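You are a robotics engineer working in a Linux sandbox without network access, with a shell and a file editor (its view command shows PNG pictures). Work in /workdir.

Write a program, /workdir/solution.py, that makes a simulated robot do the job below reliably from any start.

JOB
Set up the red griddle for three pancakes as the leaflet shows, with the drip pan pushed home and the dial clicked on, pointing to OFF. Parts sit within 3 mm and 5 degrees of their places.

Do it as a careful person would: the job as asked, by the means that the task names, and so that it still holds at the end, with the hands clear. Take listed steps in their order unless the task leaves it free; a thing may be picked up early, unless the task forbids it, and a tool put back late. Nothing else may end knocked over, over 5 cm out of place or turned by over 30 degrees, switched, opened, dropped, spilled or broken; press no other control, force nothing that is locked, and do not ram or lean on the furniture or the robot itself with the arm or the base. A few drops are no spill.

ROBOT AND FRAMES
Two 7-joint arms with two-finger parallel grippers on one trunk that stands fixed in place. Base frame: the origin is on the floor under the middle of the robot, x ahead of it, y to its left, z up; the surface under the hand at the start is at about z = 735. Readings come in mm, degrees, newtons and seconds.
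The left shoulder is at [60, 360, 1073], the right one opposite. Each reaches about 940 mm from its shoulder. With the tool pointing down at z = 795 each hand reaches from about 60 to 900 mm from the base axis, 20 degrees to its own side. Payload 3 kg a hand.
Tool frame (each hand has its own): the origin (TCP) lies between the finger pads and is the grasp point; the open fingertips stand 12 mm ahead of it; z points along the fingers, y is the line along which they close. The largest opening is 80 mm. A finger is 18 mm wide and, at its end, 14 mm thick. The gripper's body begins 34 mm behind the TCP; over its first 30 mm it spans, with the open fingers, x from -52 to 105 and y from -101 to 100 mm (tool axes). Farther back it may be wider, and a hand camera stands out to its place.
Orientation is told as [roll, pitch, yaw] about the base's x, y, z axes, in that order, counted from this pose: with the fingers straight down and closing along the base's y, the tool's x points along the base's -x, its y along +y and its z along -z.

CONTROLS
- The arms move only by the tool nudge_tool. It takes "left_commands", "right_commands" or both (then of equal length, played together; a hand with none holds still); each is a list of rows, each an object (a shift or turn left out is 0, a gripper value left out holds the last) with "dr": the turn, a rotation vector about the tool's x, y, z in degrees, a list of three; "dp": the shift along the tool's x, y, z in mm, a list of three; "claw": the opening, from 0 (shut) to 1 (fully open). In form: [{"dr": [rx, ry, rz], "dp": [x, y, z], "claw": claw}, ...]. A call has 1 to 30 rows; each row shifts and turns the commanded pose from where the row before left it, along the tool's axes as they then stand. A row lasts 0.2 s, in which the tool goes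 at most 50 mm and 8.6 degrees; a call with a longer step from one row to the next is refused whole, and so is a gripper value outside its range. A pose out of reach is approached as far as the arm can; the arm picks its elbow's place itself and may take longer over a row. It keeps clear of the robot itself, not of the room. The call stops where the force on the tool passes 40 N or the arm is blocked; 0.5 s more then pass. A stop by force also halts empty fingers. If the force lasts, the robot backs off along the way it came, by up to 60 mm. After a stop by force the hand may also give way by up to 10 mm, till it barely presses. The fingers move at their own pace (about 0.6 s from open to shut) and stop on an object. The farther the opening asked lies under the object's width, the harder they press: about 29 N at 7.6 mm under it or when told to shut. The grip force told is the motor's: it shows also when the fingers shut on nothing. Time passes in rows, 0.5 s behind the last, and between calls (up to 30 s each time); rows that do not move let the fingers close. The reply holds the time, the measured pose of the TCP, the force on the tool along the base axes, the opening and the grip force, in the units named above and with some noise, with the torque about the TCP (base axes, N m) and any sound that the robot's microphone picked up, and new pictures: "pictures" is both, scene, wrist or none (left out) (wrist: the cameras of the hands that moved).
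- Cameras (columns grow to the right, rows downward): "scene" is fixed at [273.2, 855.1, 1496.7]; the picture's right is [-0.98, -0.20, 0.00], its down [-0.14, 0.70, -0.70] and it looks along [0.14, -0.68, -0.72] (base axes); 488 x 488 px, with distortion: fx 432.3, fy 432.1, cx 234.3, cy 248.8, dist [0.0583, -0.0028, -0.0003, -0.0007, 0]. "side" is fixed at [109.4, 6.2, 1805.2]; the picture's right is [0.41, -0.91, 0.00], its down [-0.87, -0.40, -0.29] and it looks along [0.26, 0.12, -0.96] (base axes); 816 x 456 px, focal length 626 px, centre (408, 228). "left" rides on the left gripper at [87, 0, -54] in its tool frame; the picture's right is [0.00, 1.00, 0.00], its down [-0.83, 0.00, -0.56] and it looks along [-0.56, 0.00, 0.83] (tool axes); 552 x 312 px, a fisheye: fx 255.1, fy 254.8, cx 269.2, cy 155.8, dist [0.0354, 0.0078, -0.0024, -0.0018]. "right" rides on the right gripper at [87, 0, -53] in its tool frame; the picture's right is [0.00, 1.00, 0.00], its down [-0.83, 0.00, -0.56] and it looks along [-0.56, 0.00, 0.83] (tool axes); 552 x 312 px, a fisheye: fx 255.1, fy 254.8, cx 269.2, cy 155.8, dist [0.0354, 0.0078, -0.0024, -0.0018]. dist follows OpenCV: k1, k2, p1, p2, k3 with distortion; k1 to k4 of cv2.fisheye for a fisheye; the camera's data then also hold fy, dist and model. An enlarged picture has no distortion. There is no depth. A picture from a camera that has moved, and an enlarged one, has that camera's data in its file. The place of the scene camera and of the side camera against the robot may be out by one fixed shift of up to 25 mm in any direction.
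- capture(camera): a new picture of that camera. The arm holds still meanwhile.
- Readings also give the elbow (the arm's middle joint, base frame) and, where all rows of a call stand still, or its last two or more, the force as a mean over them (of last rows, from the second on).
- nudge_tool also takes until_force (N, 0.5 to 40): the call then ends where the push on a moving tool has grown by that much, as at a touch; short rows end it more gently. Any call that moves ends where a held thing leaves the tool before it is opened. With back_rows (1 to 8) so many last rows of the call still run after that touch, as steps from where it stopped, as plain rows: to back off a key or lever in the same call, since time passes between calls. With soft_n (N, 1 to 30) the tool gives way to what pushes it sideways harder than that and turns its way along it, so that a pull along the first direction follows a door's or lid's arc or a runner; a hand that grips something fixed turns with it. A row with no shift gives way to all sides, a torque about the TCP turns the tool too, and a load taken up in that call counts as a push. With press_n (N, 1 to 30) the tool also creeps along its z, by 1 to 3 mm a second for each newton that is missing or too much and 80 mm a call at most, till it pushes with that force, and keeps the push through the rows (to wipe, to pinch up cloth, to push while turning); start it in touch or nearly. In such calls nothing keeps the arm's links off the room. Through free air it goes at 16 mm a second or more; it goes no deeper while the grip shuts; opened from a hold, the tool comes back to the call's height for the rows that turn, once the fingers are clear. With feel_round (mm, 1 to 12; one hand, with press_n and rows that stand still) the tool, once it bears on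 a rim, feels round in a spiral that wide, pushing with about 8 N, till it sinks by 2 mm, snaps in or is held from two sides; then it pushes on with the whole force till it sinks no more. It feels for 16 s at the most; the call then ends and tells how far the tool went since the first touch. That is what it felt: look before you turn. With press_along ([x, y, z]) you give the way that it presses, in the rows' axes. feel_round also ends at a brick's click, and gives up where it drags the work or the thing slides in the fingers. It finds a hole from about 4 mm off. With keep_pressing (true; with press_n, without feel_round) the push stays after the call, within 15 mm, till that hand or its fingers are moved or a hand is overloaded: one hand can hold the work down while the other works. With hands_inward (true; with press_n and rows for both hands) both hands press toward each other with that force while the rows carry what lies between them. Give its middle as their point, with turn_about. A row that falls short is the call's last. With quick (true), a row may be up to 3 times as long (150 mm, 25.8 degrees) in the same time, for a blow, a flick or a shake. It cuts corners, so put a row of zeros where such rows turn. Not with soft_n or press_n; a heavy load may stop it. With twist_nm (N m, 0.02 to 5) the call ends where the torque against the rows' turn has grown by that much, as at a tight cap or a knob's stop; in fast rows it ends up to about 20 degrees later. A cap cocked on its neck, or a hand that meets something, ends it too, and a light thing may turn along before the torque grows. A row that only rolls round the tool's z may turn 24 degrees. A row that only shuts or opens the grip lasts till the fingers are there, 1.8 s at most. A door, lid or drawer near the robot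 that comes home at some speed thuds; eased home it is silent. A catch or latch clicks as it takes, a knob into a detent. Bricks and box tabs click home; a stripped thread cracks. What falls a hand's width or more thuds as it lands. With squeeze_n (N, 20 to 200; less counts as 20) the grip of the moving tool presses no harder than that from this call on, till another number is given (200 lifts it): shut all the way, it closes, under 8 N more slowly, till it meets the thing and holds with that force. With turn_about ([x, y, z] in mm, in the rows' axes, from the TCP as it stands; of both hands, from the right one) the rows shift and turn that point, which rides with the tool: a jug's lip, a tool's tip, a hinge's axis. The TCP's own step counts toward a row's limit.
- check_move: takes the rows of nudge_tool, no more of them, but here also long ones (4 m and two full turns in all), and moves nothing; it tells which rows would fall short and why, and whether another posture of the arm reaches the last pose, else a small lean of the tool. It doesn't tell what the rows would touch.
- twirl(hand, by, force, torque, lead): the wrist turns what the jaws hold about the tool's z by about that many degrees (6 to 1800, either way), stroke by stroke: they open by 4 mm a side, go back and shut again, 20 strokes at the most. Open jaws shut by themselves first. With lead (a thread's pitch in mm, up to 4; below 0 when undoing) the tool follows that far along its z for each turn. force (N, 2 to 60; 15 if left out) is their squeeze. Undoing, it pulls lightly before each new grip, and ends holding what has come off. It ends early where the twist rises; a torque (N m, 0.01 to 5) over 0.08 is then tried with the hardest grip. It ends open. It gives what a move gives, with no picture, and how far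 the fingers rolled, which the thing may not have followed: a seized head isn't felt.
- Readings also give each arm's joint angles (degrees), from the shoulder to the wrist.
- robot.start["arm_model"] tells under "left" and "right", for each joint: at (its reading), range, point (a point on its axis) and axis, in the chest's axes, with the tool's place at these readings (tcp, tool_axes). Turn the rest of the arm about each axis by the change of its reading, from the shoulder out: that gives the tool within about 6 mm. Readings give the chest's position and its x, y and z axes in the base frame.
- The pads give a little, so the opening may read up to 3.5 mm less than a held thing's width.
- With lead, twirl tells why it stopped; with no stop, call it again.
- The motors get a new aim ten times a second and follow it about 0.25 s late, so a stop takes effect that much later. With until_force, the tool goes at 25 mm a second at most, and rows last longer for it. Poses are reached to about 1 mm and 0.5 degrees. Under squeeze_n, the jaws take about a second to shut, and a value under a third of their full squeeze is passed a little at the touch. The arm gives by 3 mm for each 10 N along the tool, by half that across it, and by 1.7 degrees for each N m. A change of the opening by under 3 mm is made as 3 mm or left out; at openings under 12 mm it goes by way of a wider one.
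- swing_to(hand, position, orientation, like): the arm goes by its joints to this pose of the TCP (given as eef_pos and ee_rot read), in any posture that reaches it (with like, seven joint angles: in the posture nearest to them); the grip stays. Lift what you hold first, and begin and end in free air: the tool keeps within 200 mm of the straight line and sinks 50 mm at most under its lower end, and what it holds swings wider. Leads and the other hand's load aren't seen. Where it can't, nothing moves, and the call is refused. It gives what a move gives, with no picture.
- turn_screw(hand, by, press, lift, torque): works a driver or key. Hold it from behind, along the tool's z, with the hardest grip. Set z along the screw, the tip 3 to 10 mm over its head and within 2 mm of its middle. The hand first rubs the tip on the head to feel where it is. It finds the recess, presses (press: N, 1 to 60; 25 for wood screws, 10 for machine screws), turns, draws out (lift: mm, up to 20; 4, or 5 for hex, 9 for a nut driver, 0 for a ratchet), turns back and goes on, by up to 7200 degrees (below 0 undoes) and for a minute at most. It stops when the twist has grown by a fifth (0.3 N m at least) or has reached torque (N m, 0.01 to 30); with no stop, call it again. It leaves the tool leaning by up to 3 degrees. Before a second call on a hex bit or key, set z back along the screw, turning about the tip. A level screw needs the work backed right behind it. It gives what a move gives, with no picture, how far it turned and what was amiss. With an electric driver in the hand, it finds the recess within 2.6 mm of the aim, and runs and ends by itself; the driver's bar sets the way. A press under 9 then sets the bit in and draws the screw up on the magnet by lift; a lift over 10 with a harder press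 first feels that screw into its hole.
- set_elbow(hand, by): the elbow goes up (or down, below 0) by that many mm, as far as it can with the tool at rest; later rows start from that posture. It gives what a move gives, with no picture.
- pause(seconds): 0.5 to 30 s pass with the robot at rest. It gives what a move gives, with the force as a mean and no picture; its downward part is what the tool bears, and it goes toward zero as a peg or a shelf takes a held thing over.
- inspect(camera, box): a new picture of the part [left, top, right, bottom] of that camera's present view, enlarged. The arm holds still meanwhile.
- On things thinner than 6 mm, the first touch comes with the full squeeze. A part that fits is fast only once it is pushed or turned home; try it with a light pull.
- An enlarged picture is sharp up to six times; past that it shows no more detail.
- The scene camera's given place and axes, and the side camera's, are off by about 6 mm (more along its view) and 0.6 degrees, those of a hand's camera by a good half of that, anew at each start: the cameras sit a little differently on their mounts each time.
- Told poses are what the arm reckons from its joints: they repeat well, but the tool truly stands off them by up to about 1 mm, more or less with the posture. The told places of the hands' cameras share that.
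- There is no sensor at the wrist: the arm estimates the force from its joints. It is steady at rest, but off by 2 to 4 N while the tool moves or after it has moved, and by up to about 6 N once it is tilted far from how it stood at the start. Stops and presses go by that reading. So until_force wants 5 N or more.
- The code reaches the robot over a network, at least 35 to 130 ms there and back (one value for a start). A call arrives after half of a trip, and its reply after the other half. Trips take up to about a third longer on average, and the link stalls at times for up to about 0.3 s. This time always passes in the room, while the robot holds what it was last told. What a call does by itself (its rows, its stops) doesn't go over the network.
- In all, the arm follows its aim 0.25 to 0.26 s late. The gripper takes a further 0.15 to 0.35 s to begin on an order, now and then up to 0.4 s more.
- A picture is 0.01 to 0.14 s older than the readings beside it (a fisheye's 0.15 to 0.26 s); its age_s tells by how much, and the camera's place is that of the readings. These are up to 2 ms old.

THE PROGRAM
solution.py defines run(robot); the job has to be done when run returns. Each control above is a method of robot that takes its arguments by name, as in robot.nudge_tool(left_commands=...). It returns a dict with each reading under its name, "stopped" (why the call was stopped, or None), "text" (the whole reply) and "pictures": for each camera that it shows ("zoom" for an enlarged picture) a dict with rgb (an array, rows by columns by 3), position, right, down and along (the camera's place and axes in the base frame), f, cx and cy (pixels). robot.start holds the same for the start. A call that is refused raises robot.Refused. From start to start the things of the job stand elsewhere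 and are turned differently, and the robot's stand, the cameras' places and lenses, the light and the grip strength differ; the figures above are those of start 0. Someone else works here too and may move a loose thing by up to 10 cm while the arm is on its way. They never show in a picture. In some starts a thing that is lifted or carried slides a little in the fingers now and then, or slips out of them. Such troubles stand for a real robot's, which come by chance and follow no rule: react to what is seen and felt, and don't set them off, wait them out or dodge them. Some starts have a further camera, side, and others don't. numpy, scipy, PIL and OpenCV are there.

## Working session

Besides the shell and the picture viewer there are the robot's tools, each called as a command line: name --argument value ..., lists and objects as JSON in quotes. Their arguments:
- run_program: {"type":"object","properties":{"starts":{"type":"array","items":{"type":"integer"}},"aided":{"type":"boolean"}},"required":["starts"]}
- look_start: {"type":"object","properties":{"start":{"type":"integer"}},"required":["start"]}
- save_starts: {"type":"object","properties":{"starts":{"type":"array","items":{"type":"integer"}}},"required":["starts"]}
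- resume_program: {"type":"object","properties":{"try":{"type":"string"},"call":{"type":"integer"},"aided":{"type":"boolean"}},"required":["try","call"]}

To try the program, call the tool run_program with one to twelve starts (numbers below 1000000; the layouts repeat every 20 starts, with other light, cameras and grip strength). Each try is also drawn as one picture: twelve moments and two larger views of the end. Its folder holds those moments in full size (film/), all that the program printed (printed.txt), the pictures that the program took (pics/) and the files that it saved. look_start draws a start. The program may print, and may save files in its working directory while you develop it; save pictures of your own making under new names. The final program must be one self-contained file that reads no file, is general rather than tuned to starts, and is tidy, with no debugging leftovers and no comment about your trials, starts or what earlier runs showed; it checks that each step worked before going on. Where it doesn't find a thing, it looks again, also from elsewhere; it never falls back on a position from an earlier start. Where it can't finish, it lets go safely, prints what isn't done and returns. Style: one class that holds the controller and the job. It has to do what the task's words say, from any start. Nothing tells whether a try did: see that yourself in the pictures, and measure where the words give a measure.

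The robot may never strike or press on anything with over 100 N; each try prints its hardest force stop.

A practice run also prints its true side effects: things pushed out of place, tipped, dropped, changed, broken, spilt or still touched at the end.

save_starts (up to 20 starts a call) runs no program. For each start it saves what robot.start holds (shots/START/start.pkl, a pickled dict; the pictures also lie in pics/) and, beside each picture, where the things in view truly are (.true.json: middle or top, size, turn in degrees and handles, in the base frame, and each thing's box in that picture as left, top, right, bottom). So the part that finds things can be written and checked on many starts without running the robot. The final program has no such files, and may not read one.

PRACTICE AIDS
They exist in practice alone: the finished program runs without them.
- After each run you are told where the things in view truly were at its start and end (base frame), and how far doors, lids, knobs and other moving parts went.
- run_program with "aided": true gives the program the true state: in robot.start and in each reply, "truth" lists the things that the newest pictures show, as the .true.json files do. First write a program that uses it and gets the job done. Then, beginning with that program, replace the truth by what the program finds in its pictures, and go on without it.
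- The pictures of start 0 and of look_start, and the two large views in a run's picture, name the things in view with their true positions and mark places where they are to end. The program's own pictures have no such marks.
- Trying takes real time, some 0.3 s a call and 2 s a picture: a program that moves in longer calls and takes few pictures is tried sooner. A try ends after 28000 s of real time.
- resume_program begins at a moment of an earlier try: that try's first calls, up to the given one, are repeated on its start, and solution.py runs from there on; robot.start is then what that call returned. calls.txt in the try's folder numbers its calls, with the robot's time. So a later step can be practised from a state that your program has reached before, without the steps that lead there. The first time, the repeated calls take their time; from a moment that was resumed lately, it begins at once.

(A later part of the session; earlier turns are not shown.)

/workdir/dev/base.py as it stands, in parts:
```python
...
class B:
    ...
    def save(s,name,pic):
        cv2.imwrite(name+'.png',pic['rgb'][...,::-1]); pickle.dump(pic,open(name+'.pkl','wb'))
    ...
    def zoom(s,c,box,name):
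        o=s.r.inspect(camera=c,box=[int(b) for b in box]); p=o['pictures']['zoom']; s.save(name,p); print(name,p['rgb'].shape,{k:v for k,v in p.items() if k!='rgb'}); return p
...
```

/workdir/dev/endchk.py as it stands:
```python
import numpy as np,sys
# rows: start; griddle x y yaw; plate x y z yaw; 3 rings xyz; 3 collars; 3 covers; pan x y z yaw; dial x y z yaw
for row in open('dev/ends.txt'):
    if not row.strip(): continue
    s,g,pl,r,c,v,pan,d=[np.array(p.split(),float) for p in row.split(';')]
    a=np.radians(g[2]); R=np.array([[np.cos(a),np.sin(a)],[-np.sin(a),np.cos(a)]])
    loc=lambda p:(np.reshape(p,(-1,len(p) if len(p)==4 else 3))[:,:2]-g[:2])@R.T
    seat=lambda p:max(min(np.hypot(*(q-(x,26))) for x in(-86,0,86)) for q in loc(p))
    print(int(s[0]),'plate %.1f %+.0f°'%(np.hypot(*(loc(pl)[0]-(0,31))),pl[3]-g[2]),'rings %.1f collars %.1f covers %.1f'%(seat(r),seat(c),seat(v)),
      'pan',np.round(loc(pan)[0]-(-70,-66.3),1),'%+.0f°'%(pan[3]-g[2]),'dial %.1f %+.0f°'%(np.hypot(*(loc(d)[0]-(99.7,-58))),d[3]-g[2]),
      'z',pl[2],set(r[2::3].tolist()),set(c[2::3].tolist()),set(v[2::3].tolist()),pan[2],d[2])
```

run_program --starts '[96,97,98,99]' --aided false

```text
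start 96: the program ran to its end; ended at 531 s after 297 calls; force stops 0; side effects: none; picture: runs/036_start96/film.png
truly, at the start (base frame, mm): red griddle middle [551.0, 175.0, 765.0], turned -90.0 degrees; griddle plate middle [458.0, 589.0, 758.0], turned 8.0 degrees; pancake ring middle [399.0, 335.0, 760.0], turned 3.0 degrees; paper collar middle [409.0, -138.0, 769.0], turned 59.0 degrees; steam cover middle [383.0, -229.0, 788.0], turned -90.0 degrees; pancake ring middle [439.0, 458.0, 763.0], turned 113.0 degrees; paper collar middle [495.0, -132.0, 769.0], turned -90.0 degrees; steam cover middle [495.0, -229.0, 788.0], turned -90.0 degrees; pancake ring middle [625.0, 403.0, 763.0], turned -175.0 degrees; paper collar middle [636.0, -145.0, 769.0], turned 171.0 degrees; steam cover middle [607.0, -229.0, 788.0], turned -90.0 degrees; drip pan middle [374.0, 25.0, 750.0], turned -172.0 degrees; heat dial middle [585.0, -15.0, 752.0], turned -40.0 degrees; white prep board middle [495.0, -143.0, 739.0], turned -90.0 degrees; beater whisk middle [735.0, -361.0, 819.0], turned -90.0 degrees; wooden crank knob middle [610.0, -440.0, 753.0], turned -90.0 degrees
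truly, at the end (base frame, mm): red griddle middle [551.0, 175.0, 765.0], turned -90.0 degrees; griddle plate middle [582.0, 174.0, 796.0], turned -90.0 degrees; pancake ring middle [577.0, 261.0, 806.0], turned 48.0 degrees; paper collar middle [577.0, 174.0, 812.0], turned -1.0 degrees; steam cover middle [576.0, 175.0, 831.0], turned -90.0 degrees; pancake ring middle [577.0, 174.0, 806.0], turned 158.0 degrees; paper collar middle [577.0, 261.0, 812.0], turned -91.0 degrees; steam cover middle [576.0, 261.0, 831.0], turned -90.0 degrees; pancake ring middle [576.0, 88.0, 806.0], turned 154.0 degrees; paper collar middle [576.0, 88.0, 812.0], turned -128.0 degrees; steam cover middle [577.0, 88.0, 831.0], turned -75.0 degrees; drip pan middle [484.0, 245.0, 755.0], turned -90.0 degrees; heat dial middle [492.0, 75.0, 792.0], turned -90.0 degrees; brass pinion middle [603.0, -711.0, 743.0], turned -90.0 degrees; brass pinion middle [603.0, -655.0, 743.0], turned -90.0 degrees; pump collar middle [610.0, 764.0, 744.0], turned -90.0 degrees
The griddle is set up.

start 97: the program ran to its end; ended at 534 s after 291 calls; force stops 0; side effects: none; picture: runs/036_start97/film.png
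truly, at the start (base frame, mm): red griddle middle [515.0, 119.0, 765.0], turned -85.0 degrees; griddle plate middle [445.0, 505.0, 758.0], turned 0.0 degrees; pancake ring middle [353.0, 262.0, 755.0], turned 178.0 degrees; paper collar middle [337.0, -179.0, 769.0], turned -90.0 degrees; steam cover middle [314.0, -329.0, 786.0], turned -137.0 degrees; pancake ring middle [361.0, 403.0, 763.0], turned -103.0 degrees; paper collar middle [449.0, -207.0, 769.0], turned -48.0 degrees; steam cover middle [436.0, -335.0, 786.0], turned -70.0 degrees; pancake ring middle [584.0, 385.0, 763.0], turned 24.0 degrees; paper collar middle [567.0, -102.0, 769.0], turned -71.0 degrees; steam cover middle [600.0, -301.0, 786.0], turned -117.0 degrees; drip pan middle [388.0, -97.0, 754.0], turned -90.0 degrees; heat dial middle [349.0, -4.0, 744.0], turned -176.0 degrees; leaflet middle [763.0, 68.0, 868.0], turned -96.0 degrees; beater whisk middle [685.0, -411.0, 819.0], turned -90.0 degrees; beater whisk middle [685.0, -479.0, 819.0], turned -90.0 degrees
truly, at the end (base frame, mm): red griddle middle [515.0, 119.0, 765.0], turned -85.0 degrees; griddle plate middle [547.0, 121.0, 796.0], turned -85.0 degrees; pancake ring middle [542.0, 121.0, 806.0], turned 152.0 degrees; paper collar middle [548.0, 35.0, 812.0], turned -135.0 degrees; steam cover middle [548.0, 35.0, 831.0], turned -131.0 degrees; pancake ring middle [534.0, 206.0, 806.0], turned -143.0 degrees; paper collar middle [534.0, 206.0, 812.0], turned -42.0 degrees; steam cover middle [541.0, 122.0, 831.0], turned -64.0 degrees; pancake ring middle [549.0, 36.0, 806.0], turned 29.0 degrees; paper collar middle [542.0, 121.0, 812.0], turned -24.0 degrees; steam cover middle [534.0, 207.0, 831.0], turned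 -96.0 degrees; drip pan middle [443.0, 183.0, 756.0], turned -85.0 degrees; heat dial middle [466.0, 15.0, 792.0], turned -85.0 degrees; beater jar middle [585.0, -595.0, 791.0], turned -90.0 degrees; pump collar middle [560.0, 714.0, 744.0], turned -90.0 degrees; brass pinion middle [553.0, -705.0, 743.0], turned -90.0 degrees
The griddle is set up.

start 98: the program ran to its end; ended at 499 s after 263 calls; force stops 0; side effects: none; picture: runs/036_start98/film.png
truly, at the start (base frame, mm): red griddle middle [581.0, 126.0, 765.0], turned -91.0 degrees; griddle plate middle [502.0, 506.0, 758.0], turned 2.0 degrees; pancake ring middle [370.0, 243.0, 755.0], turned -74.0 degrees; paper collar middle [387.0, -179.0, 769.0], turned -90.0 degrees; steam cover middle [331.0, -295.0, 786.0], turned 16.0 degrees; pancake ring middle [430.0, 383.0, 763.0], turned -69.0 degrees; paper collar middle [495.0, -182.0, 769.0], turned -90.0 degrees; steam cover middle [495.0, -279.0, 788.0], turned -90.0 degrees; pancake ring middle [628.0, 355.0, 763.0], turned -26.0 degrees; paper collar middle [639.0, -141.0, 769.0], turned -34.0 degrees; steam cover middle [652.0, -247.0, 788.0], turned 120.0 degrees; drip pan middle [375.0, -77.0, 754.0], turned 66.0 degrees; heat dial middle [558.0, -75.0, 752.0], turned -13.0 degrees; white prep board middle [495.0, -193.0, 739.0], turned -90.0 degrees; beater whisk middle [735.0, -411.0, 819.0], turned -90.0 degrees; whisk rack middle [735.0, -445.0, 800.0], turned -90.0 degrees
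truly, at the end (base frame, mm): red griddle middle [581.0, 126.0, 765.0], turned -91.0 degrees; griddle plate middle [611.0, 126.0, 796.0], turned -91.0 degrees; pancake ring middle [608.0, 212.0, 806.0], turned -31.0 degrees; paper collar middle [605.0, 39.0, 812.0], turned -93.0 degrees; steam cover middle [608.0, 212.0, 831.0], turned 15.0 degrees; pancake ring middle [605.0, 126.0, 806.0], turned -25.0 degrees; paper collar middle [607.0, 212.0, 812.0], turned -91.0 degrees; steam cover middle [607.0, 126.0, 831.0], turned -91.0 degrees; pancake ring middle [605.0, 40.0, 806.0], turned -12.0 degrees; paper collar middle [605.0, 126.0, 812.0], turned 8.0 degrees; steam cover middle [604.0, 41.0, 831.0], turned 121.0 degrees; drip pan middle [516.0, 198.0, 756.0], turned -91.0 degrees; heat dial middle [520.0, 28.0, 792.0], turned -91.0 degrees; beater jar middle [635.0, -595.0, 791.0], turned -90.0 degrees; pump collar middle [610.0, 714.0, 744.0], turned -90.0 degrees; brass pinion middle [603.0, -705.0, 743.0], turned -90.0 degrees
The griddle is set up.

start 99: the program ran to its end; ended at 466 s after 272 calls; force stops 0; side effects: none; picture: runs/036_start99/film.png
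truly, at the start (base frame, mm): red griddle middle [513.0, 222.0, 765.0], turned -91.0 degrees; griddle plate middle [413.0, 664.0, 758.0], turned 25.0 degrees; pancake ring middle [330.0, 483.0, 763.0], turned 54.0 degrees; paper collar middle [335.0, -76.0, 769.0], turned -91.0 degrees; steam cover middle [329.0, -176.0, 788.0], turned -91.0 degrees; pancake ring middle [426.0, 470.0, 763.0], turned -163.0 degrees; paper collar middle [418.0, -37.0, 769.0], turned -142.0 degrees; steam cover middle [461.0, -151.0, 788.0], turned 34.0 degrees; pancake ring middle [546.0, 461.0, 763.0], turned 53.0 degrees; paper collar middle [590.0, -76.0, 769.0], turned 169.0 degrees; steam cover middle [597.0, -220.0, 785.0], turned 0.0 degrees; drip pan middle [327.0, 78.0, 751.0], turned 25.0 degrees; heat dial middle [497.0, 17.0, 752.0], turned -128.0 degrees; leaflet middle [740.0, 154.0, 868.0], turned -89.0 degrees; beater whisk middle [685.0, -311.0, 819.0], turned -90.0 degrees; white prep board middle [442.0, -92.0, 739.0], turned -91.0 degrees
truly, at the end (base frame, mm): red griddle middle [513.0, 222.0, 765.0], turned -91.0 degrees; griddle plate middle [544.0, 222.0, 796.0], turned -91.0 degrees; pancake ring middle [541.0, 308.0, 806.0], turned 84.0 degrees; paper collar middle [538.0, 135.0, 812.0], turned -135.0 degrees; steam cover middle [540.0, 221.0, 831.0], turned -92.0 degrees; pancake ring middle [539.0, 222.0, 806.0], turned -119.0 degrees; paper collar middle [539.0, 222.0, 812.0], turned 174.0 degrees; steam cover middle [539.0, 307.0, 831.0], turned 33.0 degrees; pancake ring middle [538.0, 136.0, 806.0], turned 52.0 degrees; paper collar middle [541.0, 307.0, 812.0], turned 170.0 degrees; steam cover middle [538.0, 135.0, 831.0], turned 44.0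 degrees; drip pan middle [448.0, 293.0, 756.0], turned -91.0 degrees; heat dial middle [454.0, 123.0, 792.0], turned -91.0 degrees; thumb nut middle [553.0, -722.0, 743.0], turned -90.0 degrees; brass pinion middle [553.0, -661.0, 743.0], turned -90.0 degrees; thumb nut middle [553.0, -784.0, 743.0], turned -90.0 degrees
The griddle is set up.
```

```bash
cd /workdir && md5sum solution.py dev/final_b.py; cat >> dev/ends.txt <<'E'
92;513 170 -89;544 170 796 -89;538 256 806 540 169 806 541 84 806;541 84 812 540 170 812 538 256 812;538 257 831 542 84 831 539 170 831;445 238 756 -89;457 68 792 -89
93;612 81 -83;643 85 796 -83;627 170 806 638 86 806 648 0 806;627 170 812 648 1 812 638 86 812;648 -1 831 638 84 831 628 171 831;537 142 756 -83;566 -26 792 -83
94;507 173 -87;537 174 796 -87;527 260 806 532 173 806 537 87 806;537 87 812 532 173 812 526 260 812;538 88 831 527 259 831 532 174 831;436 239 756 -87;454 70 792 -86
95;568 234 -85;599 236 796 -85;587 322 806 601 149 806 594 236 806;602 149 812 594 236 812 588 322 812;594 235 831 586 321 831 600 150 831;495 298 756 -85;518 130 792 -86
96;551 175 -90;582 174 796 -90;577 261 806 577 174 806 576 88 806;577 174 812 577 261 812 576 88 812;576 175 831 576 261 831 577 88 831;484 245 755 -90;492 75 792 -90
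97;515 119 -85;547 121 796 -85;542 121 806 534 206 806 549 36 806;548 35 812 534 206 812 542 121 812;548 35 831 541 122 831 534 207 831;443 183 756 -85;466 15 792 -85
98;581 126 -91;611 126 796 -91;608 212 806 605 126 806 605 40 806;605 39 812 607 212 812 605 126 812;608 212 831 607 126 831 604 41 831;516 198 756 -91;520 28 792 -91
99;513 222 -91;544 222 796 -91;541 308 806 539 222 806 538 136 806;538 135 812 539 222 812 541 307 812;540 221 831 539 307 831 538 135 831;448 293 756 -91;454 123 792 -91
E
python3 dev/endchk.py | tail -8; cat runs/035_start93/printed.txt; awk '{printf "%s:%s:%s ", $1,$2,substr($4,1,2)}' runs/035_start93/calls.txt | tr ' ' '\n' | sed -n '36,346p' | tr '\n' ' '
```

```text
6f334fbcd8a477df5122d467de923727  solution.py
6f334fbcd8a477df5122d467de923727  dev/final_b.py
92 plate 0.5 +0° rings 1.8 collars 1.1 covers 1.6 pan [ 0.8 -0.5] +0° dial 1.3 +0° z 796.0 {806.0} {812.0} {831.0} 756.0 792.0
93 plate 0.3 +0° rings 1.8 collars 2.2 covers 1.6 pan [ 0.3 -0.7] +0° dial 1.1 +0° z 796.0 {806.0} {812.0} {831.0} 756.0 792.0
94 plate 1.1 +0° rings 1.7 collars 2.5 covers 1.9 pan [ 0.4 -1.1] +0° dial 0.5 +1° z 796.0 {806.0} {812.0} {831.0} 756.0 792.0
95 plate 0.7 +0° rings 1.6 collars 1.7 covers 1.5 pan [-0.1 -0.8] +0° dial 1.0 -1° z 796.0 {806.0} {812.0} {831.0} 756.0 792.0
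96 plate 1.0 +0° rings 1.4 collars 1.4 covers 1.0 pan [ 0.  -0.7] +0° dial 1.0 +0° z 796.0 {806.0} {812.0} {831.0} 755.0 792.0
97 plate 1.3 +0° rings 1.1 collars 1.1 covers 0.7 pan [-0.   0.2] +0° dial 0.4 +0° z 796.0 {806.0} {812.0} {831.0} 756.0 792.0
98 plate 1.1 +0° rings 2.0 collars 2.0 covers 2.1 pan [-0.9  0.1] +0° dial 1.4 +0° z 796.0 {806.0} {812.0} {831.0} 756.0 792.0
99 plate 0.5 +0° rings 0.7 collars 0.8 covers 1.6 pan [0.1 0.1] +0° dial 0.8 +0° z 796.0 {806.0} {812.0} {831.0} 756.0 792.0
The griddle is set up.
36:61.3:in 37:63.5:nu 38:63.6:in 39:65.5:nu 40:65.6:in 41:67.8:nu 42:67.8:in 43:69.8:nu 44:69.8:in 45:94.1:nu 46:94.2:ch 47:98.2:nu 48:98.2:in 49:100.3:nu 50:100.3:in 51:102.7:nu 52:104.3:nu 53:109.1:nu 54:109.2:in 55:109.2:in 56:111.9:nu 57:114.4:nu 58:114.5:in 59:116.1:nu 60:117.7:nu 61:117.7:in 62:122.6:ch 63:126.4:nu 64:126.4:in 65:128.4:nu 66:128.5:in 67:130.7:nu 68:132.2:nu 69:137.5:nu 70:137.6:in 71:137.7:in 72:139.1:nu 73:141.4:nu 74:141.5:in 75:143.2:nu 76:144.7:nu 77:144.8:in 78:148.8:ch 79:152.0:nu 80:152.1:in 81:154.0:nu 82:154.1:in 83:156.2:nu 84:157.7:nu 85:161.8:nu 86:161.8:in 87:161.9:in 88:163.4:nu 89:165.7:nu 90:165.7:in 91:167.6:nu 92:169.2:nu 93:169.2:in 94:171.1:ch 95:173.9:nu 96:173.9:in 97:176.0:nu 98:176.1:in 99:178.6:nu 100:180.1:nu 101:183.8:nu 102:183.8:in 103:183.9:in 104:185.3:nu 105:187.7:nu 106:187.7:in 107:189.3:nu 108:190.9:nu 109:190.9:in 110:193.8:ch 111:197.4:nu 112:197.4:in 113:199.3:nu 114:199.4:in 115:201.3:nu 116:202.7:nu 117:208.1:nu 118:208.2:in 119:208.2:in 120:209.7:nu 121:214.5:nu 122:214.5:in 123:216.1:nu 124:217.7:nu 125:217.8:in 126:223.3:nu 127:223.3:ch 128:227.1:nu 129:227.2:in 130:229.1:nu 131:229.2:in 132:231.2:nu 133:232.7:nu 134:237.2:nu 135:237.2:in 136:237.3:in 137:238.8:nu 138:243.5:nu 139:243.6:in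 140:245.3:nu 141:246.9:nu 142:246.9:in 143:248.1:ch 144:250.8:nu 145:250.9:in 146:252.8:nu 147:252.9:in 148:254.8:nu 149:256.4:nu 150:260.5:nu 151:260.5:in 152:260.6:in 153:262.0:nu 154:266.8:nu 155:266.8:in 156:268.5:nu 157:270.1:nu 158:270.1:in 159:271.4:ch 160:274.2:nu 161:274.2:in 162:276.2:nu 163:276.2:in 164:278.5:nu 165:280.1:nu 166:286.9:nu 167:289.2:nu 168:289.3:in 169:289.3:in 170:290.7:nu 171:296.6:nu 172:296.7:in 173:298.3:nu 174:300.0:nu 175:300.1:in 176:301.0:ch 177:307.6:nu 178:308.5:nu 179:308.6:in 180:310.6:nu 181:310.6:in 182:313.0:nu 183:314.5:nu 184:320.3:nu 185:320.3:in 186:320.4:in 187:322.0:nu 188:327.9:nu 189:328.0:in 190:329.6:nu 191:331.1:nu 192:331.2:in 193:331.8:ch 194:335.3:nu 195:335.4:in 196:337.3:nu 197:337.3:in 198:339.6:nu 199:341.4:nu 200:346.9:nu 201:346.9:in 202:347.0:in 203:348.7:nu 204:354.7:nu 205:354.7:in 206:356.4:nu 207:358.0:nu 208:358.0:in 209:358.3:ch 210:361.1:nu 211:361.1:in 212:363.1:nu 213:363.2:in 214:365.5:nu 215:367.1:nu 216:370.7:nu 217:370.7:in 218:370.8:in 219:371.0:ch 220:375.4:nu 221:377.7:nu 222:380.2:nu 223:383.0:nu 224:387.9:nu 225:388.0:in 226:392.3:nu 227:392.4:in 228:393.9:nu 229:395.2:nu 230:397.6:nu 231:399.3:nu 232:400.7:nu 233:405.6:nu 234:405.6:in 235:405.8:in 236:418.6:ch 237:422.0:nu 238:422.1:in 239:424.8:nu 240:424.8:in 241:427.0:nu 242:428.6:nu 243:431.4:nu 244:431.4:in 245:432.6:nu 246:434.2:nu 247:435.7:nu 248:437.3:nu 249:437.3:in 250:438.4:ch 251:442.9:nu 252:443.0:in 253:445.6:nu 254:445.7:in 255:447.8:nu 256:449.4:nu 257:453.4:nu 258:453.5:in 259:453.5:in 260:454.9:nu 261:457.2:nu 262:457.2:in 263:459.2:nu 264:459.2:in 265:461.1:nu 266:461.1:in 267:462.8:nu 268:464.6:nu 269:465.9:nu 270:466.0:in 271:466.0:in 272:467.7:nu 273:469.9:nu 274:470.0:in 275:473.1:nu 276:473.1:in 277:475.9:nu 278:476.0:in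 279:480.3:nu 280:481.6:nu 281:481.7:in 282:481.8:in 283:486.0:nu 284:486.0:in 285:487.1:nu 286:488.5:nu 287:490.1:nu 288:491.6:nu 289:491.7:in 290:495.8:nu 291:495.9:in 292:498.4:nu 293:498.5:in 294:502.1:nu 295:502.1:in 296:509.2:nu 297:509.3:ch 298:514.2:nu 299:514.3:in 300:516.3:nu 301:516.4:in 302:518.8:nu 303:520.3:nu 304:522.3:nu 305:522.3:in 306:523.8:nu 307:525.4:nu 308:525.4:in 309:526.1:ch 310:528.3:nu 311:528.4:in 312:530.4:nu 313:530.5:in 314:532.8:nu 315:534.4:nu 316:536.3:nu 317:536.4:in 318:538.0:nu 319:539.6:nu 320:539.6:in 321:545.3:nu 322:545.4:ch 323:549.2:nu 324:549.2:in 325:551.7:nu 326:551.7:in 327:553.9:nu 328:555.5:nu 329:559.4:nu 330:559.4:in 331:559.5:in 332:560.9:nu 333:563.5:nu 334:563.7:in 335:565.0:nu 336:567.2:nu 337:568.8:nu 338:570.3:nu 339:570.4:in 340:573.4:nu 341:573.5:in 342:576.1:nu 343:576.1:in 344:579.7:nu 345:579.8:in 346:586.0:nu 
```

View /workdir/runs/035_start93/film.png

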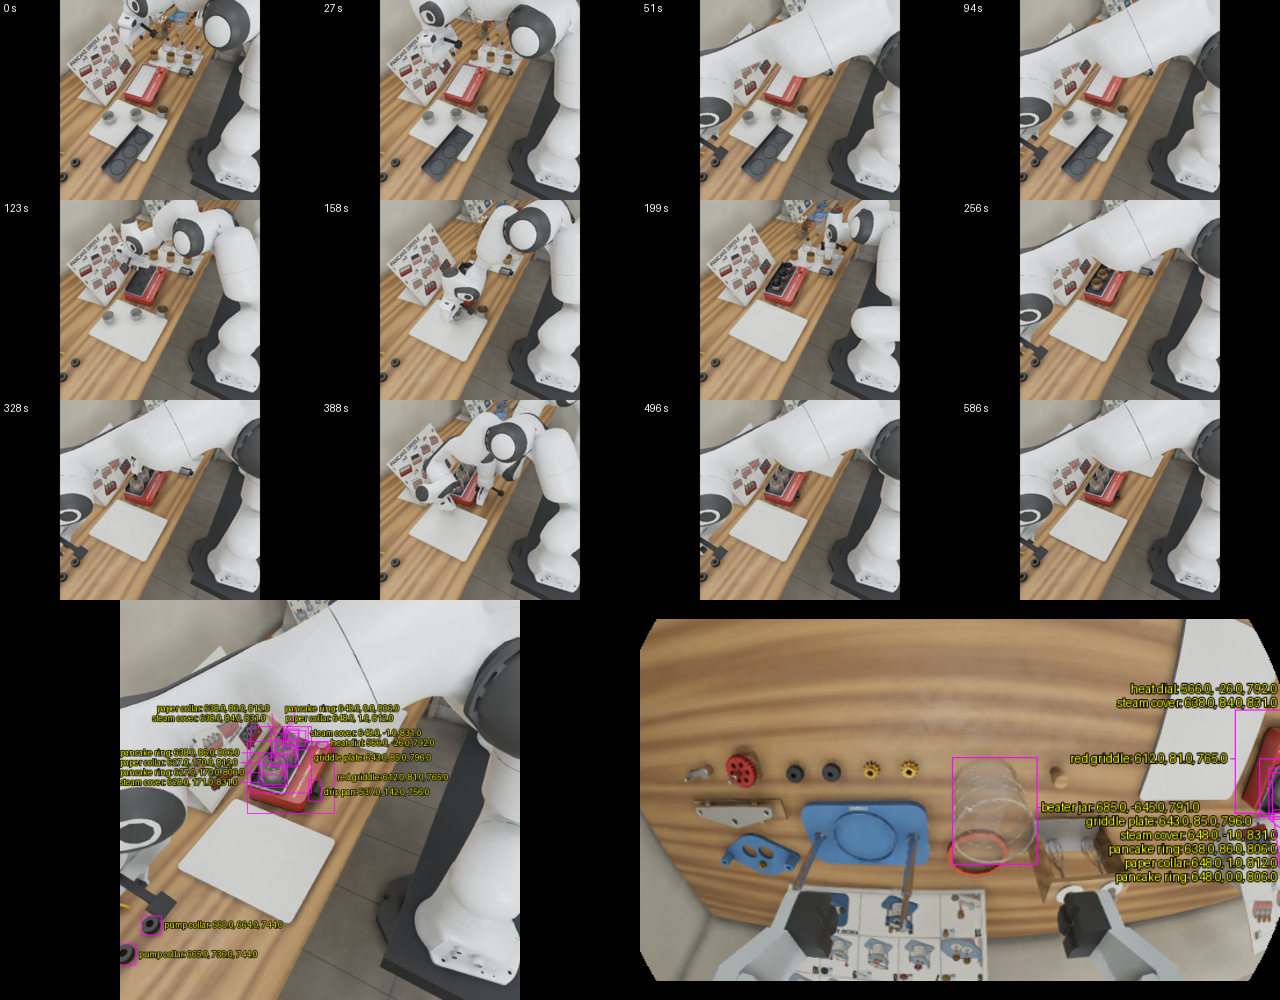

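```bash
cd /workdir && python3 - <<'E'
from PIL import Image, ImageDraw
import glob
run='runs/035_start93'
calls=[l.split() for l in open(run+'/calls.txt')]
ins=[c for c in calls if c[3]=='inspect']
fs=sorted(glob.glob(run+'/pics/*zoom.png')); print(len(ins),len(fs))
def sheet(lo,hi,name,n=5,s=380):
    sel=[(c,f) for c,f in zip(ins,fs) if lo<=int(c[0])<=hi]
    W=Image.new('RGB',(n*s,s*((len(sel)+n-1)//n)))
    for i,(c,f) in enumerate(sel):
        im=Image.open(f).convert('RGB').resize((s,s)); ImageDraw.Draw(im).text((4,4),'call '+c[0],fill=(255,255,0),font_size=22)
        W.paste(im,(s*(i%n),s*(i//n)))
    W.save(name)
sheet(234,289,'/tmp/a.png'); sheet(290,346,'/tmp/b.png')
E
```

```text
129 129
```

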